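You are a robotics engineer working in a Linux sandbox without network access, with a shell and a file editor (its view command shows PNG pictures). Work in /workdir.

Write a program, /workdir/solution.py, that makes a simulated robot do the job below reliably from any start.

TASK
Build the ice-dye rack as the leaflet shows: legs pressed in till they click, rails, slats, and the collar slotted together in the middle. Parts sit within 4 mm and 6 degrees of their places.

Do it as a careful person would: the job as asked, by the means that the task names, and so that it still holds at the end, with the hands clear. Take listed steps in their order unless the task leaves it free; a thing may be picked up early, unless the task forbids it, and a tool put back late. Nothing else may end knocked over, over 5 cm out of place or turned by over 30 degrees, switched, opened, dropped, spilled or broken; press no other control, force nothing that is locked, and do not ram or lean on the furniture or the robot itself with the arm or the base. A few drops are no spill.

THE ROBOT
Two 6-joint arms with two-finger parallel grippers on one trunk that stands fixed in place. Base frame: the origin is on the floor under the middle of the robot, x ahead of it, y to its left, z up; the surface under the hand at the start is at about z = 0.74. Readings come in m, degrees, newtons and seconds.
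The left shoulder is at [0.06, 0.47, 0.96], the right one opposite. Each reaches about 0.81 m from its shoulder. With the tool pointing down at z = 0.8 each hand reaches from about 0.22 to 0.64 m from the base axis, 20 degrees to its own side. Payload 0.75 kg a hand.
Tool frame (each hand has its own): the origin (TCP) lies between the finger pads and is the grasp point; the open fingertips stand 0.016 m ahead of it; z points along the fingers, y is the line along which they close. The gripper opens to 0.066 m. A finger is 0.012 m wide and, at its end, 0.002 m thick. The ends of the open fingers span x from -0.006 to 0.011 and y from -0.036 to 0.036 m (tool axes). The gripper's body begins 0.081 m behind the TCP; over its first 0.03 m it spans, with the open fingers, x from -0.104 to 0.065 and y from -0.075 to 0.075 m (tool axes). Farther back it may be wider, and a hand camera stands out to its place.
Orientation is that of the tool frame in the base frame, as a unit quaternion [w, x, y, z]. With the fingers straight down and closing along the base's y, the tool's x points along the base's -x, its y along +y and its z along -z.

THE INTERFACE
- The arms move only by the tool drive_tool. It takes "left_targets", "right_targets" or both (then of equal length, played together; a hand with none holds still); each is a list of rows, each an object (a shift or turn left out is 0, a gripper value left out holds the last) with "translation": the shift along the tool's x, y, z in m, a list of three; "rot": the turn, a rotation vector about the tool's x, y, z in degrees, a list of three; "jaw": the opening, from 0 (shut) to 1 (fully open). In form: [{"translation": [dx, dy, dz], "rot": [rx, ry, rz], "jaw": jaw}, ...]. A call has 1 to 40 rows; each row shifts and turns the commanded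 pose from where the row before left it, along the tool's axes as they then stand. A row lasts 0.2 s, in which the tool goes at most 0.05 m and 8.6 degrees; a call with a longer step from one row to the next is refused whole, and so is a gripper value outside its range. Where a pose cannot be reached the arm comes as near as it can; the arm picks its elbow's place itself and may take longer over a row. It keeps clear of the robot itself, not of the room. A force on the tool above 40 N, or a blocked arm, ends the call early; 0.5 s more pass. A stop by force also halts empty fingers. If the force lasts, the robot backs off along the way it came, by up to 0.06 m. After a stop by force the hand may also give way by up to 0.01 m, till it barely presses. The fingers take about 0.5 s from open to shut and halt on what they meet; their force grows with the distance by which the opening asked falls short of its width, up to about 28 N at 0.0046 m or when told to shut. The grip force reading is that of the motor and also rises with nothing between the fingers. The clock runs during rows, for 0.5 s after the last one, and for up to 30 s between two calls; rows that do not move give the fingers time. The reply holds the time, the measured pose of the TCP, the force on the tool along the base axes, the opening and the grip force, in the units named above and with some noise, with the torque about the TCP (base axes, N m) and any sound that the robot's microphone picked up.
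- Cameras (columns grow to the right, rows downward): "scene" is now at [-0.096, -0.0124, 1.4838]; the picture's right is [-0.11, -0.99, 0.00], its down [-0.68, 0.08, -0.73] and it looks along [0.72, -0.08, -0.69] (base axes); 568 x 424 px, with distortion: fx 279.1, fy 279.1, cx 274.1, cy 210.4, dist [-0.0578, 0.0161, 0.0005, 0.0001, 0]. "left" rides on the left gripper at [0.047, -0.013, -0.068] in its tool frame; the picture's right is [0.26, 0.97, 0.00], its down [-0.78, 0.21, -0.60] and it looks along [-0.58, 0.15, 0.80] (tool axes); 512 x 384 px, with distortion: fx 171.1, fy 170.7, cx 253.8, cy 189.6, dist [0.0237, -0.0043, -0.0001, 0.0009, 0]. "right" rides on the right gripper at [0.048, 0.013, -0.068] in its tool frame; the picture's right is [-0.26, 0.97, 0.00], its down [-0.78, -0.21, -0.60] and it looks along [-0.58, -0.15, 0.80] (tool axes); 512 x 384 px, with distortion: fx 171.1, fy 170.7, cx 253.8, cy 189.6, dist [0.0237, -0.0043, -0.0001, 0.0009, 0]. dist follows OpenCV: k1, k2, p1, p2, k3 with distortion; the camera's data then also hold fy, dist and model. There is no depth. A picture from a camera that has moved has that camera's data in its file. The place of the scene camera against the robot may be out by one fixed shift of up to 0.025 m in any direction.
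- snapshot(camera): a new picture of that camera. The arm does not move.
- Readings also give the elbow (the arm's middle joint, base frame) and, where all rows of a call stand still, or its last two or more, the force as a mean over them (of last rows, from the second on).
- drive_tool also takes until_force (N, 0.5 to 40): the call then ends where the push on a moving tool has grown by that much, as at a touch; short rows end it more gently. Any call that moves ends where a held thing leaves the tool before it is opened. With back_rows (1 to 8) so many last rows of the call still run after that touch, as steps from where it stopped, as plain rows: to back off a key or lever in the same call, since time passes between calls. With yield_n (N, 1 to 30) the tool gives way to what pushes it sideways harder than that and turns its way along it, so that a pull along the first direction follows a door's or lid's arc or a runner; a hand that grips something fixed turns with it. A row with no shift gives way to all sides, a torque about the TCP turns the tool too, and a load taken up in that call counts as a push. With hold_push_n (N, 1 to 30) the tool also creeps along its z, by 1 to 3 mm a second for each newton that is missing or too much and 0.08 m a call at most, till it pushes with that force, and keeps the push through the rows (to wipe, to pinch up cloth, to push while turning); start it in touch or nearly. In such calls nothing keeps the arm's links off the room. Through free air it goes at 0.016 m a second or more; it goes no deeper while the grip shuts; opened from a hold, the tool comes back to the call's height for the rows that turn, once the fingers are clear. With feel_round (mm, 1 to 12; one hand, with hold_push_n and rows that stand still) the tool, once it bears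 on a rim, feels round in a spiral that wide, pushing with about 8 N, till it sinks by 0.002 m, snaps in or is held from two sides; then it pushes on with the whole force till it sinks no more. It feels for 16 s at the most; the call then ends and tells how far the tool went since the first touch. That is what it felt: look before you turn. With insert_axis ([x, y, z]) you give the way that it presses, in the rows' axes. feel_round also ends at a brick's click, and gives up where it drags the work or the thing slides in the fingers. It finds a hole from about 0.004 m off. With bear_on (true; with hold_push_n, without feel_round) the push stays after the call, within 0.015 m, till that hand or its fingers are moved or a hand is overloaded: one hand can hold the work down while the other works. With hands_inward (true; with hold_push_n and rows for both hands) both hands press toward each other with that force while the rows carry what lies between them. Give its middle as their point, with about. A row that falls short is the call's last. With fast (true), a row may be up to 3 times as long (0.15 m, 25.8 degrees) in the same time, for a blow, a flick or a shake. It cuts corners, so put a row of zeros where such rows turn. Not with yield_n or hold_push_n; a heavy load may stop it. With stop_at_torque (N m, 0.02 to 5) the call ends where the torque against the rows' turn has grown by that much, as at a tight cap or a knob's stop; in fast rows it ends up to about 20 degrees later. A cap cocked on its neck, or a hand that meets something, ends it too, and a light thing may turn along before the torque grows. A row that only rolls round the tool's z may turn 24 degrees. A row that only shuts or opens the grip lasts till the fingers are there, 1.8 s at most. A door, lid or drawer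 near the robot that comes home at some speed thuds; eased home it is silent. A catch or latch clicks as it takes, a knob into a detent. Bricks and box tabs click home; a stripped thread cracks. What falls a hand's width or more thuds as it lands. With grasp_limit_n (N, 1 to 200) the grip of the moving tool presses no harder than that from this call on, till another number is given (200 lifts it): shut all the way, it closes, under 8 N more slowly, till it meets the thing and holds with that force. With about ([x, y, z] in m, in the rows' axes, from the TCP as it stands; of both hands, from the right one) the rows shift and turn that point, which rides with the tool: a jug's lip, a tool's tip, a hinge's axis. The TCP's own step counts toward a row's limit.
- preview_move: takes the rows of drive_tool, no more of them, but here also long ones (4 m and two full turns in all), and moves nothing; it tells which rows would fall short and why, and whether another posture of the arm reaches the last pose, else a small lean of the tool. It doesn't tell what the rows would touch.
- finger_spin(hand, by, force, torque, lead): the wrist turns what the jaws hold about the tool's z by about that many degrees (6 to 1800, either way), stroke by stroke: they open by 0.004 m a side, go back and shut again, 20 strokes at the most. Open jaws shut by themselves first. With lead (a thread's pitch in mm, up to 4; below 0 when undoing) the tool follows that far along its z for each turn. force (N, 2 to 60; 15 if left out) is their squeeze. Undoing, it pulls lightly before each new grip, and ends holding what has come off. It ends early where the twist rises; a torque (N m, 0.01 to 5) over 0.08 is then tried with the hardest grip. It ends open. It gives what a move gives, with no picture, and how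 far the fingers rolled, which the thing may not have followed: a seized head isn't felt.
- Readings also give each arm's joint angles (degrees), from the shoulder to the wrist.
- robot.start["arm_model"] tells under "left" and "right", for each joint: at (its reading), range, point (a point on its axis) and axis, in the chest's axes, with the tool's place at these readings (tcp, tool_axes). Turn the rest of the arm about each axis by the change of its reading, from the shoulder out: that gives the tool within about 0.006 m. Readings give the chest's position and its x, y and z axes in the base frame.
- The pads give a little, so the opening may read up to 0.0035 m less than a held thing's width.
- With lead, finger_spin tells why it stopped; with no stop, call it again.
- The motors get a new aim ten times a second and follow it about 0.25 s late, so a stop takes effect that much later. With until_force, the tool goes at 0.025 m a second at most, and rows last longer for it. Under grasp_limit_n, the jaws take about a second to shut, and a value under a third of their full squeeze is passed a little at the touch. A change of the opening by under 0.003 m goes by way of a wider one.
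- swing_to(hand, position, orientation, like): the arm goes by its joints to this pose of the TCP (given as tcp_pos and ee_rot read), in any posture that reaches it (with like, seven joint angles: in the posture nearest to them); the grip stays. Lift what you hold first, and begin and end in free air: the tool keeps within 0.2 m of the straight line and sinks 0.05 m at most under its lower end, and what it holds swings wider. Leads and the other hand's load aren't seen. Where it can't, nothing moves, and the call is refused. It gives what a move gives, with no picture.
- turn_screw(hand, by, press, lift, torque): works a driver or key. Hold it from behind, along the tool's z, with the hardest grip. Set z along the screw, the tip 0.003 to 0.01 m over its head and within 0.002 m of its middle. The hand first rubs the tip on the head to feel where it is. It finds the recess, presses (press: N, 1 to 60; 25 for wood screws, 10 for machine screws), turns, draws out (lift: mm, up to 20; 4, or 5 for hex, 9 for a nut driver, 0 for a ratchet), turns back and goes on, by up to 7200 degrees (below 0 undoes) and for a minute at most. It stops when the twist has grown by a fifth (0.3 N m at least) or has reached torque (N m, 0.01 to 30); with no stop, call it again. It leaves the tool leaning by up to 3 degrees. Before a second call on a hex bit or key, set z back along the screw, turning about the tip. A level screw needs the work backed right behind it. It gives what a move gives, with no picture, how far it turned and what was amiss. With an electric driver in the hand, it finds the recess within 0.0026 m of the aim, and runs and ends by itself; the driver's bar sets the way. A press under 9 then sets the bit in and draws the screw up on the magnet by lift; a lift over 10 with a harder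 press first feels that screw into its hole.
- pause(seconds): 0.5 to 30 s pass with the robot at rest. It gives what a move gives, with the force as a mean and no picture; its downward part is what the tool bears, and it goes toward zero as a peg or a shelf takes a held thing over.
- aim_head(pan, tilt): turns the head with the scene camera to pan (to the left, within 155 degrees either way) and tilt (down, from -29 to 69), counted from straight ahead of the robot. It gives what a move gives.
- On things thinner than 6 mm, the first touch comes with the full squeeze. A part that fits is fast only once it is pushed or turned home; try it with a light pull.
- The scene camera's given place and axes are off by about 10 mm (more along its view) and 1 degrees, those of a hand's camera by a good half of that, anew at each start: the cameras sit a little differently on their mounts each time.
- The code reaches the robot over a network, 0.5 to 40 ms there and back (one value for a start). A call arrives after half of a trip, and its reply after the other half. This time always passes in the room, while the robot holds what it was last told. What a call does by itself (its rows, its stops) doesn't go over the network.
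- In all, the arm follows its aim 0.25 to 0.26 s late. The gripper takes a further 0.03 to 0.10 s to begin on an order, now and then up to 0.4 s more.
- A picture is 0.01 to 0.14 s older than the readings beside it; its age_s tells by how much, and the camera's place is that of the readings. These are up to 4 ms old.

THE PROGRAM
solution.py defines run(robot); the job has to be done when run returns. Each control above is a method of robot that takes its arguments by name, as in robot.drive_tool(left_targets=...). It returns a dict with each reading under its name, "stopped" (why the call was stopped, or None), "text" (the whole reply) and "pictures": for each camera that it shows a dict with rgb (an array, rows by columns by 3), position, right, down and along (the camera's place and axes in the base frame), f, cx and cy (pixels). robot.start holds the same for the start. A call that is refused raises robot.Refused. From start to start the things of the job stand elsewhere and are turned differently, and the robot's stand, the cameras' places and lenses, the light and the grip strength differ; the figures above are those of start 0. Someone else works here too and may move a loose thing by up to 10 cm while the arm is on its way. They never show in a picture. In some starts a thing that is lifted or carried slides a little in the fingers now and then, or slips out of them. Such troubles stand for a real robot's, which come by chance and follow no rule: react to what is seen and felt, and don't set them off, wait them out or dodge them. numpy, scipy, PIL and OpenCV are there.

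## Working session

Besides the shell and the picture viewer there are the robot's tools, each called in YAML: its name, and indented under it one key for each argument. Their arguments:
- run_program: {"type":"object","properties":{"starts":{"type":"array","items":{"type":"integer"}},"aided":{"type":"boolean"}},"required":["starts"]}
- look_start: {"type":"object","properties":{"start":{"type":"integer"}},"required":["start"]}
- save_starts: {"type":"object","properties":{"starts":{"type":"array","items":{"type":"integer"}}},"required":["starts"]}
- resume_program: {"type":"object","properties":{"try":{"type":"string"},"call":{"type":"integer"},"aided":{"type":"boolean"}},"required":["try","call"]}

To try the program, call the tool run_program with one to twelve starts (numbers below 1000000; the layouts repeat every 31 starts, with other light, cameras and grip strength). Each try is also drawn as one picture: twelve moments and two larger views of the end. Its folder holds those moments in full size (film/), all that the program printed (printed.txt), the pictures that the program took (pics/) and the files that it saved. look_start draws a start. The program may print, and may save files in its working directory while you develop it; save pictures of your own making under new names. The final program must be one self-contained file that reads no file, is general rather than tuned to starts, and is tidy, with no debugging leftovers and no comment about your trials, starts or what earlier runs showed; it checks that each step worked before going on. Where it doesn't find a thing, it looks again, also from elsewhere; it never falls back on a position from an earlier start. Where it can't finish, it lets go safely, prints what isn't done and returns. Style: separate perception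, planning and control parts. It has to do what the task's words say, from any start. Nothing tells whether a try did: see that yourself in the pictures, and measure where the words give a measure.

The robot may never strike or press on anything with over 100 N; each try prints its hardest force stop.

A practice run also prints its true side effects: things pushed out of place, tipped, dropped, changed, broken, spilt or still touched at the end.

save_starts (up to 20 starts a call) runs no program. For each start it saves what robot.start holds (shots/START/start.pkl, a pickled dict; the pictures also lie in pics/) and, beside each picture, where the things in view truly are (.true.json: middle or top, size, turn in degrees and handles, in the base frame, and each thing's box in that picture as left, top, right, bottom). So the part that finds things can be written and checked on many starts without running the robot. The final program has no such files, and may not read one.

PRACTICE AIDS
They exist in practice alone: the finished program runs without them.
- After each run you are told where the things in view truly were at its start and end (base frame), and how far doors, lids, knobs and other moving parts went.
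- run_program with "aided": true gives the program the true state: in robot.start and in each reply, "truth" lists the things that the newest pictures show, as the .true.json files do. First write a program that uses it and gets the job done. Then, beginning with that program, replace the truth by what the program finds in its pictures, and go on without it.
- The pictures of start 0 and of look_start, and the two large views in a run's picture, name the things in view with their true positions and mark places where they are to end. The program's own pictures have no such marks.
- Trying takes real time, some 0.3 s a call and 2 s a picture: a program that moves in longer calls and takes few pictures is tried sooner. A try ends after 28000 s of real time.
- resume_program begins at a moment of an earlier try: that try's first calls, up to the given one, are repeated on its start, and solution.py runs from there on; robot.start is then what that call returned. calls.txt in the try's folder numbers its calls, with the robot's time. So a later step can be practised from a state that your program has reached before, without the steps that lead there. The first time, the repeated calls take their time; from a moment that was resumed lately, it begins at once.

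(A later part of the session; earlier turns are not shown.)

```bash
cd /workdir && cat src/f_sight.py
```

```text
# ======================================================================================
# Perception, part 3: matching the models to a picture, and finding parts afresh
# ======================================================================================
QUARTER_X, QUARTER_Y, ON_CORNER = rot(EX * math.pi / 2), rot(EY * math.pi / 2), rot(EX * math.pi / 4)
RESTING = {
    'leg': [np.eye(3), QUARTER_Y, QUARTER_Y.T],
    'slat': [np.eye(3)],
    'rail': [np.eye(3), QUARTER_X, QUARTER_X.T, QUARTER_X @ QUARTER_X],
    'long wall': [np.eye(3), QUARTER_X, QUARTER_X.T, QUARTER_X @ QUARTER_X],
    'short wall': [np.eye(3), QUARTER_X, QUARTER_X.T, QUARTER_X @ QUARTER_X],
    'pan': [np.eye(3)],
    'board': [np.eye(3)]}
BARS = 'rail', 'slat', 'long wall', 'short wall'
PASS_MARK = {'green': 0.6, 'blue': 0.62, 'orange': 0.62, 'white': 0.55, 'dark': 0.58, 'plain': 0.5, 'grey': 0.4}
CLEAR_MARK = {'green': 0.72, 'blue': 0.77, 'orange': 0.74, 'white': 0.85, 'dark': 0.7, 'plain': 0.68, 'grey': 0.6}
FIND_MARK = {'green': (0.7, 0.5), 'blue': (0.7, 0.5), 'orange': (0.68, 0.5), 'white': (0.88, 0.88), 'dark': (0.7, 0.65),
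             'plain': (0.58, 0.4), 'grey': (0.45, 0.3)}


class Match:
    """A shape fitted to a picture's edges, starting from the pose T with covariance S.

    A passable or good fit can refine what is expected; only a clear one can overturn it.
    """

    def __init__(self, view, shape, T, S, blockers=(), covered=True):
        self.picture, self.camera, self.inward = view.picture, view.camera, view.inward
        self.shape, self.cover = shape, view.cover if covered else None
        self.blockers = view.in_front(shape, T, blockers)
        self.pose, self.score, self.support, self.surprise = T, 0.0, 0.0, 0.0
        self.clear = self.good = self.passable = False
        edges = self._edges(T)
        self.seen, self.size = edges.rim.sum() / max(edges.possible, 1), edges.weight.clip(0, 1)[edges.rim].sum()
        if self.size < 12:
            return
        root, total = square_root(S), np.zeros(6)
        motion = image_motion(view.picture, view.camera, apply(view.inward @ T, edges.local), T[:3, 3])
        blur = math.sqrt(np.mean((np.einsum('ni,nij->nj', edges.normal, motion) @ root) ** 2) * 6)
        if blur > 1.6:
            total = best_overlay([edges], [motion], root, view.rng)
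            edges = None
        for reach in (4, 3, 2, 2):
            self.pose = nudged(T, total)
            edges = edges or self._edges(self.pose)
            if edges.count < 10:
                return
            step, moved = self._refine(edges, reach if blur > 0.8 else 2, root, total)
            total, self.edges, edges = total + step, edges, None
            if moved < 0.35:
                break
        self.pose = nudged(T, total)
        self.surprise = norm(np.linalg.lstsq(root, total, rcond=1e-4)[0])
        self.clear = self.score > CLEAR_MARK[shape.colour] and self.balance > 0.5 and self.surprise < 5.5
        self.good = self.score > PASS_MARK[shape.colour] and self.balance > 0.3
        fair = self.score > 0.75 * PASS_MARK[shape.colour] and self.balance > 0.2 and self.surprise < 3.5
        mirrors_its_ground = shape.colour == 'dark' and self.score > 0.3 and self.surprise < 2
        self.passable = self.good or fair or mirrors_its_ground

    def _edges(self, T):
        return Edges(self.picture, self.shape, self.inward @ T, self.blockers, self.cover)

    def _refine(self, edges, reach, root, total):
        """Robust least squares for a nudge and a swelling of the outline; returns the nudge and its size in pixels."""
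        offsets, quality = edges.search(reach)
        arms = edges.local @ self.pose[:3, :3].T
        pull = edges.gradient(apply(self.inward @ self.pose, edges.local)) @ self.camera[:3, :3].T
        J = np.c_[pull, cross(arms, pull), edges.rim]
        prior = np.zeros((7, 7))
        prior[:6, :6], prior[6, 6] = root @ root.T, 0.2 ** 2
        start, step = np.r_[total, 0], np.zeros(7)
        trust = edges.weight * quality / 0.5 ** 2 / max(1.0, edges.weight.sum() / 150)
        for width in (reach * 0.8, reach * 0.5, 0.8, 0.6):
            weight = trust / (1 + ((offsets - J @ step) / width) ** 2) ** 2
            information = J.T @ (J * weight[:, None])
            step = np.linalg.solve(np.eye(7) + prior @ information, prior @ (J.T @ (weight * offsets)) - start)
        rest = offsets - J @ step
        gradient = J.T @ (weight * rest) + information[:, 6] * step[6]
        share = information[:6, 6] / (information[6, 6] + 1 / prior[6, 6])
        self.information = information[:6, :6] - np.outer(share, information[6, :6])
        self.pull = gradient[:6] - share * gradient[6]
        hits = (np.abs(rest) < 0.9) * ramp(quality, 0.1, 0.35)
        worth = edges.weight.clip(0, 1) * np.where(edges.rim, 1, 0.3)
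        self.score, self.support = float(hits @ worth / (worth.sum() + 3)), float((hits - 0.5) @ worth)
        ways = edges.normal[edges.rim] * np.sqrt(worth[edges.rim])[:, None]
        met, every = ways.T @ (ways * hits[edges.rim, None]) + 2 * np.eye(2), ways.T @ ways + 2 * np.eye(2)
        self.balance = float(np.linalg.eigvals(np.linalg.solve(every, met)).real.min())
        return step[:6], float(np.abs(J[:, :6] @ step[:6]).max())


class View:
    """One picture, taken by the camera called name, at work on the belief."""

    def __init__(self, belief, name, data):
        self.belief, self.name, self.picture = belief, name, Picture(data)
        self.rng = np.random.default_rng(int(self.picture.rgb[::40, ::40].sum()))
        self.matches = {}
        self._aim()
        if name in HANDS:
            belief.age(name)
            self._fit_fingers()
        self._mask_robot()

    def _located(self):
        return self.belief.camera(self.name, self.picture.given)

    def _aim(self):
        self.camera = self._located()[0]
        self.inward = inv(self.camera)

    def _expect(self, thing):
        T, J = self.belief.relative(self.belief.locate(thing), self._located())
        return T, J @ self.belief.P @ J.T

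    def _fuse(self, thing, T, information, pull, floor):
        """Takes in a measured pose of thing; floor is the covariance that no picture gets below."""
        turn = both(self.camera[:3, :3]).T
        soften = np.linalg.inv(np.eye(6) + information @ floor)

        def predict():
            camera = self._located()
            placed, J = self.belief.relative(self.belief.locate(thing), camera)
            return inv(camera[0]) @ placed, both(camera[0][:3, :3]).T @ J

        self.belief.fuse(predict, self.inward @ T, turn @ soften @ information @ turn.T, turn @ soften @ pull)
        self._aim()

    def _accept(self, thing, match):
        reach = norm(match.pose[:3, 3] - self.camera[:3, 3])
        floor = spread(2.0, 0.3) if match.shape.colour == 'grey' else spread(0.12 + 0.8 * reach, 0.1)
        self._fuse(thing, match.pose, match.information, match.pull, floor)

    def _fit_fingers(self):
        """The open fingers' outline tells how the camera sits on the hand. It has more contrast than their inner edges."""
        def contrast(match):
            edges = match.edges.subset(match.edges.rim)
            outside, inside = (sample(self.picture.level, edges.uv + side * edges.normal) for side in (2, -2))
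            return np.average((outside - inside).clip(0, 1.2), weights=edges.weight + 1e-6) * (match.score > 0.7)

        T, S = self._expect(self.name)
        doubt, shape = math.sqrt(np.trace(S[:3, :3])), make_fingers(round(self.belief.gap[self.name] / MM, 1))
        if self.belief.gap[self.name] > 0.025 and doubt > 0.25 * MM:
            first, best = doubt > 3 * MM, None
            for widen in (1, 2, 2, 0.4, 0.4, 0.1, 0.4, 0.1) if first else (1,):
                match = Match(self, shape, best.pose if best and widen < 1 else T, S * widen, covered=False)
                best = max(filter(None, (best, match.good and match)), key=contrast, default=None)
            if best and best.score > (0.8 if first else 0.7):
                self._accept(self.name, best)

    def _mask_robot(self):
        """cover masks what the robot may hide; busy adds the other hand's fingers, which hide things only behind them."""
        belief, picture = self.belief, self.picture
        cover, busy = np.zeros((2, picture.height, picture.width), np.uint8)
        cube = np.array(list(itertools.product((-1, 1), repeat=3)))
        self.hands = []
        for hand in HANDS:
            tool, gap = belief.pose(hand), round(belief.gap[hand] / MM)
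            if hand == self.name:
                for hull in make_fingers(gap).hulls:
                    picture.paint(cover, apply(self.inward @ tool, hull))
                continue
            self.hands.append((make_gripper(gap), tool))
            blur = min(0.02, 1.5 * math.sqrt(np.trace(self._expect(hand)[1][:3, :3]) / 3))
            for hull in make_gripper(gap).hulls:
                picture.paint(busy, apply(self.inward, (apply(tool, hull)[:, None] + cube * blur).reshape(-1, 3)))
            joints = belief.arms[hand].chain(belief.q[hand] + belief.error(hand)[Arm.OFFSETS])[2]
            for a, b in ((joints[1] - EZ * 0.12, joints[1]), joints[1:3], joints[2:4]):
                picture.paint(cover, apply(self.inward, np.vstack([a + cube * (0.035 + blur), b + cube * (0.035 + blur)])))
        self.cover = cv2.dilate(cover, np.ones((7, 7), np.uint8)) > 0
        self.busy = self.cover | (busy > 0)

    def in_front(self, shape, T, others):
        """Those of the others, in the camera's frame, that may hide a part of the shape at T."""
        eye, near = self.camera[:3, 3], []
        reach = norm(T[:3, 3] - eye)
        for other, placed in others:
            along = np.clip((placed[:3, 3] - eye) @ (T[:3, 3] - eye) / reach ** 2, 0, 1)
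            if norm(eye + along * (T[:3, 3] - eye) - placed[:3, 3]) < other.radius + shape.radius:
                near.append((other, self.inward @ placed))
        return near

    def _blockers(self, part):
        belief = self.belief
        return self.hands + [(p.shape, belief.pose(p)) for p in belief.parts
                             if p is not part and p is not belief.board and not p.lost]

    def _near(self, part):
        point = apply(self.inward, self.belief.pose(part)[:3, 3])
        return self.name == 'scene' or (norm(point) < 0.32 + part.shape.radius and point[2] > -part.shape.radius)

    def align(self):
        """While a hand's camera is still far off, lays all known parts onto the picture together."""
        belief = self.belief
        parts = [p for p in belief.parts[1:] if not p.lost and p.parent not in HANDS and self._near(p)]
        for _ in range(2):
            sets = [(Edges(self.picture, p.shape, self.inward @ belief.pose(p), cover=self.busy), belief.pose(p)) for p in parts]
            sets = [(edges, placed) for edges, placed in sets if edges.rim.sum() > 12]
            if not sets:
                return
            anchor = next(p for p in (belief.pan, belief.board, *parts) if not p.lost)
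            T, S = self._expect(anchor)
            motions = [image_motion(self.picture, self.camera, apply(self.inward @ placed, edges.local), T[:3, 3])
                       for edges, placed in sets]
            if np.median((np.concatenate(motions) @ square_root(S)).std(2)) * math.sqrt(6) < 4:
                return
            found = nudged(T, best_overlay([edges for edges, _ in sets], motions, square_root(S), self.rng, 5000))
            self._fuse(anchor, found, np.linalg.inv(0.12 * S + spread(1, 0.3)), np.zeros(6), np.zeros((6, 6)))

    def track(self, parts):
        """Refits known parts. One that should show but doesn't is looked for close by, and else counts as lost."""
        belief = self.belief
        for part in parts:
            in_own_shade = part.parent == self.name and part.kind == 'slat'
            if not part.sightings or in_own_shade or not self._near(part):
                continue
            T, S = self._expect(part)
            match = Match(self, part.shape, T, S, self._blockers(part))
            if match.size < 12:
                continue
            in_plain_view = match.seen > (0.25 if part.parent in HANDS else 0.4)
            weak = part.seat and match.score < CLEAR_MARK[part.shape.colour] + 0.08
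            if in_plain_view and not belief.is_fast(part) and (weak or not match.good or match.surprise > 5.5):
                moved = belief.wander(part)
                wider = Match(self, part.shape, T, S + moved, self._blockers(part))
                if wider.clear and wider.score > match.score + (-0.05 if match.surprise > 5.5 else 0.08 * match.passable):
                    belief.loosen(part, moved)
                    match = wider
            if part.seat is None:
                match, shift = self._count_notches(match, part)
                belief.shift(part, T @ shift)
            self.matches[part] = match
            loose = part.parent is None and part.seat is None and len(RESTING[part.kind]) > 1
            if loose and self.name != 'scene' and match.seen > 0.6 and match.score < 0.82:
                other = self._other_posture(part, match)
                if other:
                    self._adopt(part, other)
                    continue
            close = self.name != 'scene' and norm(T[:3, 3] - self.camera[:3, 3]) < 0.2 + part.shape.radius
            if match.good or (match.passable and close and not part.lost):
                self._accept(part, match)
                part.lost = False
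                part.sightings += int(match.seen > 0.4)
            elif match.seen > 0.45 and belief.can_vanish(part) and (close or match.score < 0.3):
                part.lost = True
        belief.drop_doubles()

    def _count_notches(self, match, part):
        """A rail looks much the same a notch further along. Returns the fit that explains most edges, and its shift."""
        if match.shape is SHAPES['rail'] and self.name != 'scene' and match.score > 0.5:
            doubt = spread(np.array([3, 1.5, 2]), 1.0, match.pose[:3, :3])
            for notch in pose(EX * NOTCH_PITCH), pose(-EX * NOTCH_PITCH):
                other = Match(self, match.shape, match.pose @ notch, doubt, self._blockers(part))
                if other.good and other.support > match.support + 10:
                    other, further = self._count_notches(other, part)
                    return other, notch @ further
        return match, np.eye(4)

    def detect(self, kind, fallen):
        """Looks for the lost parts of a kind anywhere in the picture. One that may have fallen may lean, or lie on the rack."""
        belief, tried = self.belief, []
        while lost := [part for part in belief.of_kind(kind) if part.lost]:
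            astray = fallen and kind in BARS and kind in belief.missing()
            supports = [BOARD_TOP] + (self._rack_tops()[-1:] if astray else [])
            finds = [self._find(kind, support, astray and self.name != 'scene', tried) for support in supports]
< truncated lines 266-311 >
...ape is board.shape:
            return True
        on_board = not board.lost and (np.abs(apply(inv(belief.pose(board)), match.pose[:3, 3])) < board.shape.half - 0.01)[:2].all()
        points, slack = apply(match.pose, match.shape.wire), 5 * MM + 2 * math.sqrt(J[2] @ belief.P @ J[2])
        heights = points[:, 2] - (BOARD_TOP if on_board else TABLE)
        gaps = [heights - 0.015] + [p.shape.clearance(apply(inv(belief.pose(p)), points)) for p in belief.things() if not p.lost]
        borne = match.shape.wire[np.min(gaps, 0) < slack, 0]
        return heights.min() > -slack and (borne < 0).any() and (borne > 0).any()

    def _rank(self, match):
        """A fit's score, with favour for upright postures where the picture is coarse or shows the part edge-on."""
        eye = inv(match.pose)[:3, :] @ self.camera[:, 3]
        coarse, edge_on = norm(eye) / self.picture.focal[0] / MM, ramp(abs(unit(eye)[1]), 0.35, 0.15)
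        favour = (0.02 + 0.04 * coarse) * (match.pose[2, 2] > 0.75 or match.shape is SHAPES['slat']) - (0.03 + 0.25 * edge_on) * (match.pose[2, 2] < -0.75)
        return match.score + favour + 0.1 * math.log(min(match.size + 1, 60 if match.shape is not SHAPES['slat'] else 250))

    def _try(self, kind, T, part=None, scale=1.0, leaning=False):
        """Fits a kind of part that may rest at about T, beginning at scale times its distance from the camera."""
        heading, sight = rot(EZ * yaw_of(T)), T[:3, 3] - self.camera[:3, 3]
        if kind in ('board', 'pan'):
            doubt = spread(np.array([10, 10, 0.3]), np.array([0.03, 0.03, 2.5]))
        elif kind == 'leg' and T[2, 2] > 0.9:
            doubt = spread(np.array([7, 7, 5]), np.array([0.7, 0.7, 0.1]))
        elif kind == 'leg':
            doubt = spread(np.array([4, 7, 8]), np.array([12, 5, 0.1]), T[:3, :3])
        elif leaning:
            from_foot = lever(T[:3, 0] * SHAPES[kind].half[0] * np.sign(T[2, 0]))
            doubt = from_foot @ spread(np.array([16, 8, 5]), np.array([7, 6, 4]), heading) @ from_foot.T
        else:
            doubt = spread(np.array([10, 7, 5]), np.array([4, 2.5, 4]), heading)
        J = lever(sight) @ self._located()[1]
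        match = Match(self, SHAPES[kind], shifted(T, sight * (scale - 1)), doubt + J @ self.belief.P @ J.T, self._blockers(part))
        match, shift = self._count_notches(match, part)
        match.start, match.doubt, match.rank = T @ shift, doubt, self._rank(match) - 0.03 * leaning
        return match

    def _credible(self, match, evidence):
        """Whether a new find is clear, has the right colour inside, and leaves room for what is known already.

        From the head, a part on the rack is hard to tell from one under it. A slat hardly shows against the pan,
        and any pale stripe would pass for one if it needed neither an end nor a support.
        """
        score, balance = np.array(FIND_MARK[match.shape.colour]) - 0.05 * min(3, self.belief.vain_searches)
        if match.good and match.shape.colour == 'white' and self._covers_rail(match, evidence):
            score, balance = 0.7, 0.5
        if not match.good or match.seen < 0.6 or match.score < score or match.balance < balance or not self._rests(match):
            return False
        edges, amid_rack = match.edges, bool(self._rack_tops()) and self._over_rack(match.pose[:3, 3])
        if amid_rack and self.name == 'scene' and not self.belief.vain_searches:
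            return False
        inside = sample(evidence, (edges.uv - 1.4 * edges.normal)[edges.rim]).mean()
        if match.shape.colour == 'white':
            shows_end = match.pose[:3, 0] @ match.information[:3, :3] @ match.pose[:3, 0] > (5 * MM) ** -2
            inside = (inside + 0.2 * amid_rack) * (shows_end and match.surprise < 4.5)
        if match.shape.colour == 'dark':
            axis = apply(self.inward @ match.pose, np.linspace(-0.026, 0.016, 9)[:, None] * EZ)
            inside = min(inside - 0.05, sample(evidence, self.picture.project(axis)).mean() + 0.05)
        return (match.shape.colour == 'plain' or inside > 0.55) and not any(
            coincide(p.shape, match.pose, self.belief.pose(p)) for p in self.belief.parts if not p.lost and p.shape is match.shape)

    def _covers_rail(self, match, evidence):
        """Whether the picture shows a part where it would lie across a seated rail."""
        axis = apply(match.pose, np.linspace(-1, 1, 60)[:, None] * EX * match.shape.half)
        beyond = axis + unit(axis - self.camera[:3, 3]) * 0.05
        for rail in self.belief.of_kind('rail'):
            if rail.seat:
                back = inv(self.belief.pose(rail))
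                near, far = (rail.shape.hides(apply(back, self.camera[:3, 3]), apply(back, points)) for points in (axis, beyond))
                uv = self.picture.project(apply(self.inward, axis[far & ~near]))
                if len(uv) > 2 and sample(evidence, uv).mean() > 0.5:
                    return True
        return False

    def _on_table(self, kind, points):
        """Whether points lie where a part of that kind can be: on the table, and not behind the leaflet."""
        if self.belief.board.lost:
            return np.ones(np.shape(points)[:-1], bool)
        x, y, _ = np.moveaxis(apply(inv(self.belief.pose(self.belief.board)), points), -1, 0)
        if kind == 'pan':
            return (np.abs(x) < 0.12) & (np.abs(y) < 0.3)
        return (x > (-0.196 if kind == 'leg' else -0.21)) & (x < np.where(np.abs(y) < 0.21, 0.205, 0.3)) & (y > -0.58) & (y < 0.53)

    def _postures(self, kind, centre, yaw):
        """The ways in which a part may rest where the line of sight through centre meets its support."""
        def meets(height):
            eye = self.camera[:3, 3]
            return eye + (centre - eye) * (height - eye[2]) / (centre[2] - eye[2])

        supports = [BOARD_TOP if kind in ('board', 'pan') else BOARD_TOP - 2 * MM]
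        supports += [top for top in self._rack_tops() if self._over_rack(meets(top + 0.01))]
        rests = list(itertools.product(supports, RESTING[kind]))
        rests += [(top - 6 * MM, ON_CORNER) for top in supports[1:2] if kind == 'slat']
        for support, R in rests:
            yield pose(meets(support + np.abs(R[2]) @ SHAPES[kind].half * (kind != 'board')), rot(EZ * yaw) @ R)

    def _rack_tops(self):
        """The heights at which something may lie on what is built: on the rails or slats, and on the collar."""
        tops = [self.belief.pose(part)[2, 3] + part.shape.half[2] for part in self.belief.parts
                if part.seat and not part.lost and part.kind in BARS]
        return [min(tops)] + [max(tops)] * bool(max(tops) > min(tops) + 0.01) if tops else []

    def _over_rack(self, points):
        pan = self.belief.pan
        return pan.local is not None and np.linalg.norm((points - self.belief.pose(pan)[:3, 3])[..., :2], axis=-1) < 0.15

    def _leaning(self, kind, centre, yaw):
        """The ways in which a part with one end on the board may slope, and look like a level one at centre.

        Of a slat that dips into the pan, little more than the upper half may show.
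        """
        level, unseen = rot(EZ * yaw) @ EX, (0, 0.03, 0.06) if kind == 'slat' and self._over_rack(centre) else (0,)
        for slope, R, hidden in itertools.product(np.array([-36, -24, -12, 12, 24, 36]) * DEG, RESTING[kind], unseen):
            middle = centre - level * hidden * np.sign(slope)
            sight = unit(self.camera[:3, 3] - middle)
            rise = math.sin(slope) / sight[2]
            run = rise ** 2 * ((level @ sight) ** 2 - 1) + 1
            if run > 0:
                axis = (math.sqrt(run) - rise * (level @ sight)) * level + rise * sight
                R = rot(EZ * math.atan2(axis[1], axis[0])) @ rot(EY * -slope) @ R
                yield pose(middle + sight * (BOARD_TOP + np.abs(R[2]) @ SHAPES[kind].half - middle[2]) / sight[2], R)

    def _beyond_board(self, values):
        """A map of values, less the usual one of the board, or of the whole picture if little of the board shows."""
        picture, board = self.picture, self.belief.board
        mask = np.zeros(self.busy.shape, np.uint8)
        if not board.lost:
            picture.paint(mask, apply(self.inward @ self.belief.pose(board), board.shape.hulls[0]))
        shown = values[(mask > 0) & (picture.neutral > 0.5) & ~self.busy]
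        return values - np.median(shown if len(shown) > 1000 else values[~self.cover])

    def _evidence(self, kind):
        """For each pixel, how much it looks like a part of that kind, and whether it is still unaccounted for."""
        picture, belief, colour = self.picture, self.belief, SHAPES[kind].colour
        taken = self.busy.astype(np.uint8)
        size = 2 * round(picture.focal[0] * 0.016 / max(0.06, self.camera[2, 3] - BOARD_TOP)) + 3
        if colour in picture.maps:
            evidence = picture.maps[colour]
        elif colour == 'plain':
            evidence = ramp(self._beyond_board(picture.level), 0.02, 0.2) * picture.neutral
        elif colour == 'dark':
            hat = cv2.morphologyEx(picture.level, cv2.MORPH_BLACKHAT, np.ones((size, size), np.uint8))
            evidence = ramp(hat, 0.25, 0.6) * ramp(self._beyond_board(picture.level), -0.45, -0.8)
            evidence *= 1 - np.max([picture.maps[tint] for tint in ('blue', 'green', 'orange')], 0)
        else:
            hat = cv2.morphologyEx(picture.level, cv2.MORPH_TOPHAT, np.ones((size, size), np.uint8))
            ground = cv2.medianBlur((picture.level * 45).clip(0, 255).astype(np.uint8), min(4 * size + 1, 99)) / 45
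            evidence = ramp(np.minimum(hat, picture.level - ground), 0.04, 0.18) * picture.neutral
            evidence *= ramp(self._beyond_board(picture.warmth), 0.15, 0.07)
        for part in belief.parts:
            if not part.lost and (part.kind == kind or (part.kind, kind) == ('pan', 'slat')):
                for hull in part.shape.hulls[:-1] if part is belief.pan else part.shape.hulls:
                    picture.paint(taken, apply(self.inward @ belief.pose(part), hull))
        if colour == 'white' and not belief.board.lost:
            picture.paint(taken, apply(self.inward @ belief.pose(belief.board), LEAFLET.hulls[0]))
        return evidence.astype(np.float32), cv2.dilate(taken, np.ones((3, 3), np.uint8)) == 0

    def _seeds(self, kind, evidence, free, support, tried):
        """Places and headings at which a view from above shows a bar of the part's size on a support, best first."""
        large = kind in ('board', 'pan')
        cell, level = (0.005 if large else 0.003), support + 0.013 * (kind != 'board')
        xs, ys = np.arange(0.15, 0.85, cell), np.arange(-0.75, 0.75, cell)
        grid = np.stack(np.broadcast_arrays(xs[None], ys[:, None], level), -1)
        points = apply(self.inward, grid)
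        uv = self.picture.project(points)
        valid = self.picture.inside(uv) & (points[..., 2] > 0.03) & (sample(free.astype(np.float32), uv) > 0.5)
        if self.name != 'scene':
            valid &= np.linalg.norm(points, axis=2) < (0.6 if large else 0.42)
        top, valid = sample(evidence, uv) * valid, valid.astype(np.float32)
        best, heading = np.zeros(top.shape, np.float32), np.zeros(top.shape)
        for yaw in np.arange(-12, 13, 3) * DEG if kind == 'board' else np.arange(0, 180, 15 if kind == 'leg' else 5) * DEG:
            kernels = bar_kernels(kind, round(yaw, 4), cell)
            inner, outer = (cv2.filter2D(top, -1, k, borderType=cv2.BORDER_CONSTANT) for k in kernels)
            if large:
                shown = [cv2.filter2D(valid, -1, k, borderType=cv2.BORDER_CONSTANT) for k in kernels]
                response = (inner / (shown[0] + 1e-3) - outer / (shown[1] + 1e-3)) * shown[0] * (np.minimum(*shown) > 0.4)
            else:
                step = np.round(np.array([math.sin(yaw), math.cos(yaw)]) * 2 * SHAPES[kind].half.max() / cell).astype(int)
                runs_on = np.maximum(np.roll(inner, step, (0, 1)), np.roll(inner, -step, (0, 1)))
                response = inner - 0.7 * outer - 0.4 * runs_on * (kind == 'leg')
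            heading[response > best] = yaw
            best = np.maximum(best, response)
        best *= self._on_table(kind, grid) if support == BOARD_TOP else self._over_rack(grid)
        for centre in tried:
            best[np.linalg.norm(grid - centre, axis=2) < 0.012] = 0
        for _ in range(9):
            index = np.unravel_index(best.argmax(), best.shape)
            if best[index] < (0.03 if large else 0.16):
                return
            yield grid[index], heading[index]
            offset = (grid - grid[index]) @ rot(EZ * heading[index])
            best[(np.abs(offset[..., 0]) < 0.6 * SHAPES[kind].half.max()) & (np.abs(offset[..., 1]) < 0.016)] = 0


@functools.lru_cache(maxsize=None)
def bar_kernels(kind, yaw, cell):
    """Averaging kernels for the inside of a part seen from above and for a band around it."""
    length, width, band = {'board': (170, 410, 20), 'pan': (135, 100, 15), 'leg': (26, 8, 10), 'slat': (90, 6, 10)}.get(
        kind, (SHAPES[kind].half[0] / MM, 12, 0))
    steps = np.arange(-1.0, 1.001, 1 / math.ceil(math.hypot(length + 20, width + 20) * MM / cell))
    x, y = np.meshgrid(*[steps * (len(steps) // 2) * cell / MM] * 2)
    along, across = np.abs(x * math.cos(yaw) + y * math.sin(yaw)), np.abs(y * math.cos(yaw) - x * math.sin(yaw))
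    outside = np.maximum(along - length, across - width)
    inner = ramp(outside, 1.5, -1.5) * (outside > -max(20, 2 * band))
    outer = (outside > 3) & (along < length + max(band, 12) + 3) & (across < width + band + 3 * (band > 0))
    return [(k / k.sum()).astype(np.float32) for k in (inner, outer)]


class Eyes:
    """Takes pictures and works them into the belief."""

    def __init__(self, robot, belief):
        self.robot, self.belief = robot, belief

    def shoot(self, camera):
        return self.robot.snapshot(camera=camera)['pictures'][camera]

    def study(self, camera, data, parts, search=(), fallen=False):
        view = View(self.belief, camera, data)
        if camera in HANDS:
            view.align()
        view.track(parts)
        for kind in search:
            view.detect(kind, fallen)
        return view

    def sweep(self, camera, search=()):
        """Refits all that is known, and looks for parts of the kinds named."""
        return self.study(camera, self.shoot(camera), self.belief.parts, search, fallen=True)

    def look(self, hand, *first):
        """A close look: the parts named, then the pan and the nearest others."""
        belief, here = self.belief, self.belief.pose(hand)[:3, 3]
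        others = [p for p in belief.things() if not p.lost and p not in first and p is not belief.pan]
        others.sort(key=lambda p: p.shape.clearance(apply(inv(belief.pose(p)), [here]))[0])
        return self.study(hand, self.shoot(hand), list(first) + [belief.pan] * (belief.pan not in first) + others[:5])
```

```bash
cd /workdir && sed -n 275,308p src/g_plan.py; cat src/z_debug.py; cat tmp/rp.py
```

```text
    def choose(self, parts, seat):
        """The cheapest plan that brings one of the parts to the seat, or nearer to it."""
        sources, best = {part: self.spots(part) for part in parts}, NO_PLAN
        for method, worth_trying in ((self.direct, 0), (self.transfer, HANDOVER_COST), (self.relay, RELAY_COST + 2), (self.detour, 9)):
            for part in parts:
                if best.cost > worth_trying:
                    plan = copy.copy(method(part, sources[part], seat))
                    plan.cost += (part.sightings < 2) + 2 * self.covered(part)
                    best = cheapest([best, plan])
        return best

    def covered(self, part):
        """Whether another loose part lies on this one."""
        T = self.belief.pose(part)
        return any(distance(part.shape, shifted(T, EZ * 0.01), other.shape, self.belief.pose(other)) < -2 * MM
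                   for other in self.belief.loose() if self.belief.pose(other)[2, 3] > T[2, 3] + 3 * MM)

    def easiest_pick(self, part):
        """A clear way to take a part, or None."""
        options = [(spot.bounds[i] + spot.grasps[i].cost, spot, i) for spot in self.spots(part) for i in np.flatnonzero(np.isfinite(spot.bounds))]
        return next(filter(None, (spot.best(i) for _, spot, i in sorted(options, key=lambda option: option[0]))), None)

    def make_room(self, part):
        """A plan that takes away a loose part that keeps the hands from this one."""
        belief = self.belief
        others = [other for other in belief.loose() if other is not part]
        way = Planner(belief, gone=others).easiest_pick(part)
        if not way:
            return NO_PLAN
        hand, T = make_gripper(round(way.opening)), way.backed_off(belief.pose(part), 0)
        return cheapest(self.aside(other, self.spots(other), belief.pose(other)[:2, 3], [apply(T, hand.wire)])
                        for other in others if distance(hand, T, other.shape, belief.pose(other)) < 5 * MM)



# ---------------- debug layer (never part of the final program) ----------------
import pickle, time, os
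np.set_printoptions(precision=1, suppress=True, linewidth=200)
KIND={'drip pan':'pan','notched rail':'rail','rack slat':'slat','rack leg':'leg','long collar wall':'long wall','short collar wall':'short wall'}
class Dbg:
    f=None; n=0; b=None; depth=0; truth=None; calls=[]; t=0
def say(*a):
    if Dbg.f is None: Dbg.f=open('debug.txt','w',buffering=1)
    print('%6.1f %4.0f'%(Dbg.t,time.process_time()),' '*Dbg.depth,*a,file=Dbg.f)
def name(x):
    if isinstance(x,Part): return '%s%d'%(x.kind[:2],(x.rows.start-66)//6)
    if isinstance(x,Way):
        G=x.grasp.T; return '%s[site %s%s lean %.0f open %.0f c%.1f]'%(x.hand[0],G[:3,3]*1000,'' if x.grasp.start is G else ' askew',math.degrees(math.asin(np.clip(cross(x.grasp.approach,G[:3,2])@G[:3,1],-1,1))),x.opening,x.cost)
    if isinstance(x,Seat): return 'seat(%s %.0f %.0f)'%(x.kind,*(x.T[:2,3]*1000))
    if isinstance(x,Plan): return 'plan c%.1f %s %s%s -> %s %s'%(x.cost,name(x.part),name(x.pick),' HANDOVER' if x.taker else '',name(x.place),name(x.seat))
    if hasattr(x,"matches"): return ""
    if isinstance(x,np.ndarray): return str(x[:3,3]*1000) if x.shape==(4,4) else str(x*1000)
    if isinstance(x,(tuple,list)): return '('+' '.join(map(name,x))+')'
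    if isinstance(x,float): return '%.4g'%x
    return '' if callable(x) else str(x)
def traced(cls,fn,quiet=False):
    if not hasattr(cls,fn): return
    orig=getattr(cls,fn)
    def wrapper(self,*a,**k):
        if not quiet: say('>',fn,*[name(x) for x in a])
        Dbg.depth+=1
        try: r=orig(self,*a,**k)
        finally: Dbg.depth-=1
        if r is not None or quiet: say('<',fn,*([name(x) for x in a] if quiet else []),'=',name(r))
        return r
    setattr(cls,fn,wrapper)
for fn in 'survey search rethink inspect confirm reseat review move deliver put_down unclick finish'.split(): traced(Builder,fn)
for fn in 'recover take hand_over drag_pan lower release let_go ease_in rake'.split(): traced(Skills,fn)
traced(Planner,'pan_place',True)
_accept=Builder.accept
def accept(self,part,seat,match):
    own=difference(self.belief.pose(part),self.belief.pose(seat.base)@seat.T); R=self.belief.pose(seat.base)[:3,:3]
    sh,tn=self.planner.off_seat(part,seat); say('ACCEPT?',name(part),R.T@own[:3]*1000,'%.1f mm %.1f deg'%(sh*1000,tn/DEG)); _accept(self,part,seat,match)
Builder.accept=accept
def _wrap_fit(fn):
    orig=getattr(Skills,fn)
    def w(self,part,seat,approach):
        r=None
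        try: r=orig(self,part,seat,approach); return r
        finally: say('DESCENDED',r,'h %.1f beside %.1f'%(approach.height()*1000,approach.beside()*1000),self.motion.sounds)
    setattr(Skills,fn,w)
_wrap_fit('fit'); _wrap_fit('stand')
_next=Builder.next_move
def next_move(self):
    if Dbg.t>CAP: say('TIME CAP'); return False
    try: return _next(self)
    except Stopped: raise
    except Exception:
        import traceback; say('STOPPED EXC',traceback.format_exc()); print('EXC',traceback.format_exc()[-600:]); raise
Builder.next_move=next_move
CAP=2000
_bear=Motion.bear
def bear(self,hand,force,point):
    a=self.belief.pose(hand); _bear(self,hand,force,point); say('bear',force,'moved',difference(self.belief.pose(hand),a)[:3]*1000,'F',np.array(self.reply[hand+'_ft_force']))
Motion.bear=bear
_finish=Builder.finish
def finish(self):
    _finish(self); dump()
    for p in self.belief.parts:
        if p.seat: say('END',name(p),name(p.seat),(p.local-p.seat.T)[:3,3]*1000)
Builder.finish=finish
traced(Motion,'grip',True)
_init=Builder.__init__
def init(self,robot):
    _init(self,robot); Dbg.b=self; os.makedirs('looks',exist_ok=True)
    pickle.dump({k:v for k,v in robot.start.items()},open('looks/start.pkl','wb'))
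Builder.__init__=init
def state(b):
    e,P,parts=b.errors.copy(),b.P.copy(),[dict(vars(p)) for p in b.parts]
    for d in parts:
        d.pop('shape'); d['parent']=b.parts.index(d['parent']) if isinstance(d['parent'],Part) else d['parent']
        d['seat']=d['seat'] and {k:v for k,v in vars(d['seat']).items() if k!='base'}
    return e,P.astype(np.float64),parts,dict(b.q),dict(b.gap),dict(b.seen_at)
_shoot=Eyes.shoot
def shoot(self,camera):
    r=self.robot.snapshot(camera=camera); Dbg.truth=r.get('truth'); return r['pictures'][camera]
Eyes.shoot=shoot
_study=Eyes.study
def study(self,camera,data,parts,search=(),fallen=False):
    b=self.belief; Dbg.n+=1
    ok,png=cv2.imencode('.png',np.asarray(data['rgb'],np.uint8))
    pickle.dump((state(b),camera,dict(data,rgb=png),[b.parts.index(p) for p in parts],list(search),Dbg.truth),open('looks/%03d.pkl'%Dbg.n,'wb'))
    before={p:inv(b.pose(camera))@b.pose(p) for p in parts if p.local is not None and camera in HANDS}
    v=_study(self,camera,data,parts,search,fallen); out=[]
    for p,m in v.matches.items():
        txt='%s:%.2f/%.1f%s'%(name(p),m.score,m.seen,'' if m.good else ' LOST' if p.lost else ' bad')
        if p in before and p in parts[:2]:
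            d=difference(inv(b.pose(camera))@b.pose(p),before[p]); txt+=' d%s %s'%(d[:3]*1000,d[3:]/DEG)
        out.append(txt)
    say('look',Dbg.n,camera,' '.join(out))
    return v
Eyes.study=study
_send=Motion.send
def send(self,rows):
    try: _send(self,rows)
    finally:
        rep=self.reply; Dbg.t=rep['t']
        Dbg.calls.append({k:v for k,v in rep.items() if k not in('truth','pictures','text')}|{'aim':dict(self.aim),'goal':dict(self.goal),'side':dict(self.side),'trim':dict(self.trim),'held':bool(self.belief.held()),'rows':{h:len(x) for h,x in rows.items()}})
        if rep['stopped']: say('STOPPED',rep['stopped'])
        if any('out of reach' in k for k in rep): say('STOPPED',rep['text'][:200].replace('\n',' '),[v for k,v in rep.items() if 'out of reach' in k])
        if rep.get('heard'): say('SOUND',repr(rep['heard']))
Motion.send=send
_anchor=Motion.anchor
def anchor(self,hand):
    r=self.reply; was=self.steps[hand]>self.MOST_STEPS; d=(self.goal[hand]-self.belief.q[hand])/DEG; _anchor(self,hand)
    if self.reply is not r or was: say('ANCHOR',hand,'adrift' if was else d,'refused' if self.reply is r else 'moved %s'%(difference(read_pose(self.reply,hand),read_pose(r,hand))[:3]*1000))
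Motion.anchor=anchor
_steer=Motion.steer
def steer(self,hand,T,*a,**k):
    r=_steer(self,hand,T,*a,**k); d=difference(self.belief.pose(hand),T)
    say('steer z%.1f err'%(T[2,3]*1000),d[:3]*1000,d[3:]/DEG,'F',np.array(self.reply[hand+'_ft_force'])); return r
Motion.steer=steer
def dump(): pickle.dump(Dbg.calls,open('calls.pkl','wb'))
# replay pictures of an unaided run with the parts put where they truly were
exec(open('/workdir/tmp/off.py').read())
from PIL import Image
start=pickle.load(open('/workdir/shots/1012/start.pkl','rb'))
b=Belief(start); seats=leaflet_seats(b.pan)
def data(n):
    d=json.load(open(f'/workdir/runs/039_start1012/pics/{n}.json')); d['rgb']=np.array(Image.open(f'/workdir/runs/039_start1012/pics/{n}.png').convert('RGB')); return d
def nm(x): return '%s%d'%(x.kind[:2],(x.rows.start-66)//6)
def study(n,gap=0.066,search=(),show=False):
    d=data(n); cam=n.split('_')[1]
    for h in HANDS: b.q[h]=b.arms[h].reading_for(tool_pose(h,*Skills.PARKED),b.error(h)); b.gap[h]=0.066
    if cam in HANDS: b.q[cam]=b.arms[cam].inverse(camera_pose(d)@inv(b.arms[cam].mount)); b.gap[cam]=gap
    b._cache={}
    v=View(b,cam,d)
    if cam in HANDS: v.align()
    v.track(b.parts)
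    for k in search: v.detect(k,False)
    if show: print(n,' '.join('%s:%.2f/%.2f%s'%(nm(p),m.score,m.seen,'' if m.good else '!')+('L' if p.lost else '') for p,m in v.matches.items() if p.kind in('slat','rail')),'| sl', np.array([(p.local-p.seat.T)[:3,3]*1000 for p in b.of_kind('slat') if p.seat])[:,1])
    return v
names=sorted((os.path.basename(p)[:-4] for p in glob.glob('/workdir/runs/039_start1012/pics/*.png')),key=lambda n:int(n.split('_')[0]))
print(names[:14])
study(names[3],search=COUNTS)
for n in names[4:10]: study(n,search=list(COUNTS)[1:])
print(b.pose(b.pan)[:3,3],yaw_of(b.pose(b.pan))/DEG)
for p in b.parts[2:]: b.forget(p)
for s in seats:
    p=next(p for p in b.of_kind(s.kind) if p.lost); b.put(p,s.T.copy(),spread(np.array([.7,.7,.3]),.3),b.pan); p.lost=False; p.seat=s; p.sightings=5
b.loosen(b.pan,spread(np.array([2,2,.1]),np.array([.02,.02,1])))
print([(nm(p),p.seat.T[:2,3]*1000) for p in b.of_kind('slat') if p.seat])
ims=[]
for n in '618_right 621_right 624_left 628_right 630_right 632_right 635_left 639_right 641_right 644_left'.split():
    v=study(n,show=True); ims.append(overlay(v,2,(110,110,400,340)))
grid(ims[:6],3)
```

```bash
cd /workdir && tail -70 runs/043_start1091/calls.txt | cut -c1-170; ls runs/043_start1091/pics | wc -l; cat mk.sh
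```

```text
422 502.7 s drive_tool
423 503.4 s drive_tool
424 504.2 s drive_tool
425 504.9 s drive_tool
426 505.6 s drive_tool
427 506.6 s drive_tool
428 507.5 s drive_tool
429 509.0 s drive_tool
430 512.5 s drive_tool
431 516.1 s drive_tool
432 516.1 s snapshot
433 517.4 s drive_tool
434 517.5 s snapshot
435 518.3 s drive_tool
436 519.1 s drive_tool
437 519.8 s drive_tool
438 520.5 s drive_tool
439 521.2 s drive_tool
440 522.0 s drive_tool
441 522.7 s drive_tool
442 523.4 s drive_tool
443 524.1 s drive_tool
444 524.9 s drive_tool
445 525.6 s drive_tool
446 526.5 s drive_tool
447 527.9 s drive_tool
448 529.0 s drive_tool
449 529.0 s snapshot
450 532.9 s drive_tool
451 532.9 s snapshot
452 535.8 s drive_tool
453 535.9 s snapshot
454 540.5 s drive_tool
455 541.2 s swing_to
456 541.2 s snapshot
457 543.2 s drive_tool
458 543.2 s snapshot
459 545.2 s drive_tool
460 545.3 s snapshot
461 546.3 s drive_tool
462 547.1 s drive_tool
463 547.8 s drive_tool
464 548.5 s drive_tool
465 549.2 s drive_tool
466 550.1 s drive_tool
467 550.9 s drive_tool
468 551.6 s drive_tool
469 552.3 s drive_tool
470 553.0 s drive_tool
471 553.8 s drive_tool
472 554.5 s drive_tool
473 555.2 s drive_tool
474 556.2 s drive_tool
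475 557.7 s drive_tool
476 559.3 s drive_tool
477 559.3 s snapshot
478 564.5 s drive_tool
479 564.5 s snapshot
480 567.5 s drive_tool
481 567.5 s snapshot
482 573.9 s drive_tool
483 574.0 s snapshot
484 576.9 s drive_tool
485 577.0 s snapshot
486 583.3 s drive_tool
487 583.3 s snapshot
488 586.3 s drive_tool
489 586.3 s snapshot
490 593.0 s drive_tool
491 593.7 s swing_to
192
#!/bin/bash
# usage: mk.sh [extra files...]  -> solution.py
cat src/[a-w]_*.py "$@" > solution.py && python3 -c "import ast;ast.parse(open('solution.py').read())"
```

```bash
cd /workdir && sed -n 262,314p src/f_sight.py; cat src/e_belief.py
```

```text
        while lost := [part for part in belief.of_kind(kind) if part.lost]:
            astray = fallen and kind in BARS and kind in belief.missing()
            supports = [BOARD_TOP] + (self._rack_tops()[-1:] if astray else [])
            finds = [self._find(kind, support, astray and self.name != 'scene', tried) for support in supports]
            best = max(filter(None, finds), key=lambda match: match.rank, default=None)
            if best is None:
                return
            tried.append(best.seed)
            self._adopt(min(lost, key=lambda p: 0.15 if p.local is None else norm(belief.pose(p)[:3, 3] - best.pose[:3, 3])), best)

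    def _find(self, kind, support, leaning, tried):
        """The best credible fit at the first seed that has one."""
        evidence, free = self._evidence(kind)
        for centre, yaw in self._seeds(kind, evidence, free, support, tried):
            ranges = np.linspace(0.92, 1.06, 8) if kind == 'board' else (1.0,)
            matches = [self._try(kind, T, scale=scale) for T in self._postures(kind, centre, yaw) for scale in ranges]
            matches += [self._try(kind, T, leaning=True) for T in self._leaning(kind, centre, yaw)] if leaning else []
            matches = [m for m in matches if self._credible(m, evidence * free) and self._on_table(kind, m.pose[:3, 3])]
            if matches:
                best = max(matches, key=lambda match: match.rank)
                best.seed = centre
                return best
            tried.append(centre)

    def _adopt(self, part, match):
        """Starts a part afresh from a find. Its resting height and level are known in the room, its place only from the camera."""
        if part is self.belief.pan and part.local is not None and match.pose[:3, 0] @ part.local[:3, 0] < 0:
            match.start, match.pose = (T @ flat_pose(0, 0, 0, math.pi) for T in (match.start, match.pose))
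        upright_leg = part.kind == 'leg' and match.start[2, 2] > 0.9
        self.belief.put(part, match.start, match.doubt + spread(np.array([150, 150, 0]), EZ * 20 * (not upright_leg)))
        if part.kind in BARS:
            lengthwise = np.r_[match.pose[:3, 0], 0, 0, 0] / (12 * MM)
            self._fuse(part, match.pose, np.outer(lengthwise, lengthwise), np.zeros(6), np.zeros((6, 6)))
        self._accept(part, match)
        part.lost, part.sightings, part.seat, self.matches[part] = False, 1, None, match

    def _other_posture(self, part, tracked):
        """A fresh fit of the part, resting on any side, if that is clearly better than the tracked fit."""
        T = self.belief.pose(part)
        long_axis = T[:3, 0] if part.kind != 'leg' else T[:3, 2] if abs(T[2, 2]) < 0.7 else T[:3, 3] - self.camera[:3, 3]
        postures = self._postures(part.kind, T[:3, 3], math.atan2(long_axis[1], long_axis[0]))
        matches = [self._try(part.kind, other, part) for other in postures]
        best = max((m for m in matches if m.clear and m.seen > 0.6 and self._rests(m)), key=lambda m: m.rank, default=None)
        if best and best.rank > self._rank(tracked) + 0.04:
            return best

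    def _rests(self, match):
        """Whether a fit has a part borne at both halves and not sunk, as far as the camera's own doubt lets one tell."""
        belief, board, J = self.belief, self.belief.board, self._located()[1]
        if self.name == 'scene' or match.shape is board.shape:
            return True
        on_board = not board.lost and (np.abs(apply(inv(belief.pose(board)), match.pose[:3, 3])) < board.shape.half - 0.01)[:2].all()
        points, slack = apply(match.pose, match.shape.wire), 5 * MM + 2 * math.sqrt(J[2] @ belief.P @ J[2])


# ======================================================================================
# Perception, part 2: one Kalman filter over the cameras, the arms and the parts
# ======================================================================================
SWIVEL = collections.defaultdict(lambda: 7.0, leg=2.8)  # degrees by which a held part may turn between the pads


class Part:
    """A thing on the table. Its pose is kept relative to its parent: None (the room), a hand, or the pan.

    A lost part didn't show where it was expected; it stays an obstacle there until it is found or forgotten.
    One without sightings can't be tracked, only found afresh.
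    """

    def __init__(self, kind, rows):
        self.kind, self.shape, self.rows = kind, SHAPES[kind], rows
        self.parent = self.local = None
        self.lost = True
        self.sightings = 0
        self.seat = None


class Belief:
    """The estimated errors of the scene camera and both arms, the parts' poses, and their joint covariance."""

    def __init__(self, start):
        self.arms = {hand: Arm(start, hand) for hand in HANDS}
        self.rows = {'scene': slice(0, 6), 'left': slice(6, 36), 'right': slice(36, 66)}
        self.errors = np.zeros(66)
        kinds = [kind for kind, count in COUNTS.items() for _ in range(count + SPARES.get(kind, 0))]
        self.parts = [Part(kind, slice(66 + 6 * i, 72 + 6 * i)) for i, kind in enumerate(kinds)]
        self.board, self.pan = self.parts[:2]
        self.P = np.diag(np.r_[np.zeros(6), Arm.DOUBT, Arm.DOUBT, np.zeros(6 * len(kinds))] ** 2)
        self.P[:6, :6] = spread(np.array([15, 15, 25]), 1.0, camera_pose(start['pictures']['scene'])[:3, :3])
        self.q, self.gap, self.seen_at = {}, {}, {}
        self.vain_searches = 0
        self.read(start)

    def read(self, reading):
        for hand in HANDS:
            self.q[hand] = self.arms[hand].inverse(read_pose(reading, hand))
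            self.gap[hand] = max(0.0, reading[hand + '_finger_gap'])
        self._cache = {}

    def error(self, hand):
        return self.errors[self.rows[hand]]

    def pose(self, thing):
        return self.locate(thing)[0]

    def locate(self, thing):
        """The pose of a hand or a part, and the Jacobian from the filter's state to its nudge."""
        if thing not in self._cache:
            T, J = np.eye(4), np.zeros((6, len(self.P)))
            if thing in HANDS:
                T, J[:, self.rows[thing]] = self.arms[thing].true_pose(self.q[thing], self.error(thing))
            elif thing is not None:
                T, J = self._child(thing.parent, thing.local, thing.rows)
            self._cache[thing] = T, J
        return self._cache[thing]

    def _child(self, parent, local, rows):
        base, J = self.locate(parent)
        T = base @ local
        J = lever(T[:3, 3] - base[:3, 3]) @ J
        J[:, rows] += both(base[:3, :3])
        return T, J

    def camera(self, name, given):
        if name == 'scene':
            return self._child(None, nudged(given, self.errors[self.rows[name]]), self.rows[name])
        end = self.rows[name].stop
        return self._child(name, nudged(self.arms[name].mount, self.error(name)[Arm.MOUNT]), slice(end - 6, end))

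    def relative(self, located, origin):
        """The pose of one located thing and the Jacobian of its nudge as seen from another."""
        (T, J), (base, J_base) = located, origin
        return T, J - lever(T[:3, 3] - base[:3, 3]) @ J_base

    def doubt(self, thing, origin):
        """The covariance of thing's pose relative to origin, in the room's axes."""
        J = self.relative(self.locate(thing), self.locate(origin))[1]
        return J @ self.P @ J.T

    def loosen(self, part, covariance):
        """Adds doubt, given in the room's axes, to a part's pose."""
        turn = both(self.pose(part.parent)[:3, :3])
        self.P[part.rows, part.rows] += turn.T @ covariance @ turn

    def wander(self, part):
        """How far a part may have been jogged, or have slid in the fingers."""
        T = self.pose(part)
        if part.parent in HANDS:
            tool = self.pose(part.parent)
            arm = lever(T[:3, 3] - tool[:3, 3])
            return arm @ spread(np.array([5, 0.2, 5]), np.array([0.6, SWIVEL[part.kind], 0.4]), tool[:3, :3]) @ arm.T
        if part is self.pan:
            return spread(np.array([8, 8, 0.1]), np.array([0.02, 0.02, 3]))
        if part.kind == 'leg':
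            return spread(6, np.array([5, 5, 0.1]), T[:3, :3])
        if part.parent is None and apply(T, part.shape.corners)[:, 2].min() < BOARD_TOP + 0.012:
            return spread(np.array([7, 7, 1.5]), np.array([1.2, 1.2, 4]))
        return spread(np.array([8, 5, 3]), np.array([4, 2.5, 4]), T[:3, :3])

    def age(self, hand):
        """The arm's local error is only as well known as the posture is near that of the last picture."""
        keep = math.exp(-norm(self.q[hand] - self.seen_at.get(hand, self.q[hand])) / (30 * DEG))
        self.seen_at[hand] = self.q[hand]
        rows = np.arange(len(self.P))[self.rows[hand]][Arm.SLACK]
        self.errors[rows] *= keep
        self.P[rows] *= keep
        self.P[:, rows] *= keep
        self.P[rows, rows] += (1 - keep ** 2 + 0.04) * Arm.DOUBT[Arm.SLACK] ** 2
        self._cache = {}

    def put(self, part, T, covariance, parent=None):
        """Starts a part afresh at a pose in its parent's frame."""
        part.parent, part.local = parent, T
        self.P[part.rows] = self.P[:, part.rows] = 0
        self.P[part.rows, part.rows] = covariance
        self._cache = {}

    def forget(self, part):
        self.put(part, None, np.zeros((6, 6)))
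        part.lost, part.seat, part.sightings = True, None, 0

    def mislay(self, part):
        """The part isn't where it was taken to be. It has to be found afresh, first near that place."""
        x, y, _ = self.pose(part)[:3, 3]
        self.put(part, flat_pose(x, y, BOARD_TOP, 0), spread(20, 5))
        part.lost, part.seat, part.sightings = True, None, 0

    def drop_doubles(self):
        """Where two entries have come to mean the same part, forgets the less trusted one."""
        for part in sorted(self.loose(), key=lambda part: part.sightings):
            if any(other is not part and not other.lost and coincide(part.shape, self.pose(part), self.pose(other))
                   for other in self.of_kind(part.kind)):
                self.forget(part)

    def attach(self, part, parent):
        """From now on the part rides with parent."""
        origin = self.locate(parent)
        T, J = self.relative(self.locate(part), origin)
        F = np.eye(len(self.P))
        F[part.rows] = both(origin[0][:3, :3]).T @ J
        self.P = F @ self.P @ F.T
        part.parent, part.local = parent, inv(origin[0]) @ T
        self._cache = {}

    def shift(self, part, T):
        """Moves a part's estimate to T and leaves its covariance."""
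        part.local = inv(self.pose(part.parent)) @ T
        self._cache = {}

    def fuse(self, predict, measured, information, pull=np.zeros(6)):
        """Iterated update by a measured pose. predict() gives the expected pose and its Jacobian."""
        total = np.zeros(len(self.P))
        for _ in range(3):
            expected, H = predict()
            cross_covariance = self.P @ H.T
            gain = cross_covariance @ np.linalg.inv(np.eye(6) + information @ H @ cross_covariance)
            step = gain @ (information @ (difference(measured, expected) + H @ total) + pull) - total
            total += step
            self._correct(step)
            if np.abs(step).max() < 0.003:
                break
        self.P -= gain @ information @ cross_covariance.T
        self.P = (self.P + self.P.T) / 2

    def _correct(self, step):
        self.errors += step[:len(self.errors)]
        for part in self.parts:
            if part.local is not None:
                part.local = nudged(part.local, step[part.rows])
        self._cache = {}

    def pin(self, thing, origin, T, information):
        """Fuses the knowledge that thing lies at T in origin's frame; information is in origin's axes."""
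        def predict():
            base = self.locate(origin)
            placed, J = self.relative(self.locate(thing), base)
            return inv(base[0]) @ placed, both(base[0][:3, :3]).T @ J

        self.fuse(predict, T, information)

    def of_kind(self, kind):
        return [part for part in self.parts if part.kind == kind]

    def loose(self, kind=None):
        """The parts that lie about, neither seated nor held."""
        return [part for part in self.parts[2:] if kind in (None, part.kind)
                and not part.lost and part.seat is None and part.parent not in HANDS]

    def things(self):
        """The pan and every part that may be in the way of a hand."""
        return [part for part in self.parts[1:] if part.local is not None and part.parent not in HANDS]

    def strayed(self):
        """The things without a seat that didn't show where they were expected."""
        return [part for part in self.things() if part.lost and not part.seat]

    def held(self):
        return next((part for part in self.parts if part.parent in HANDS), None)

    def is_fast(self, part):
        """Whether a part stays where it is: the board, a leg that has clicked, a rail that the slats lie in."""
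        if part.kind == 'rail' and part.seat:
            return sum(bool(slat.seat) and not slat.lost for slat in self.of_kind('slat')) > 2
        return part is self.board or (part.kind == 'leg' and part.seat is not None)

    def can_vanish(self, part):
        """Whether a poor match may mean that the part has gone: not so with what is held, clicked in or built upon."""
        if part is self.pan:
            return not any(rail.seat and not rail.lost for rail in self.of_kind('rail'))
        if part.kind == 'slat' and part.seat:
            return not any(wall.seat or wall.parent in HANDS for wall in self.of_kind('short wall'))
        return part.parent not in HANDS and not self.is_fast(part)

    def missing(self):
        """The kinds of which not all parts are seated or in sight."""
        return [kind for kind, count in COUNTS.items() if sum(bool(part.seat or not part.lost) for part in self.of_kind(kind)) < count]
```

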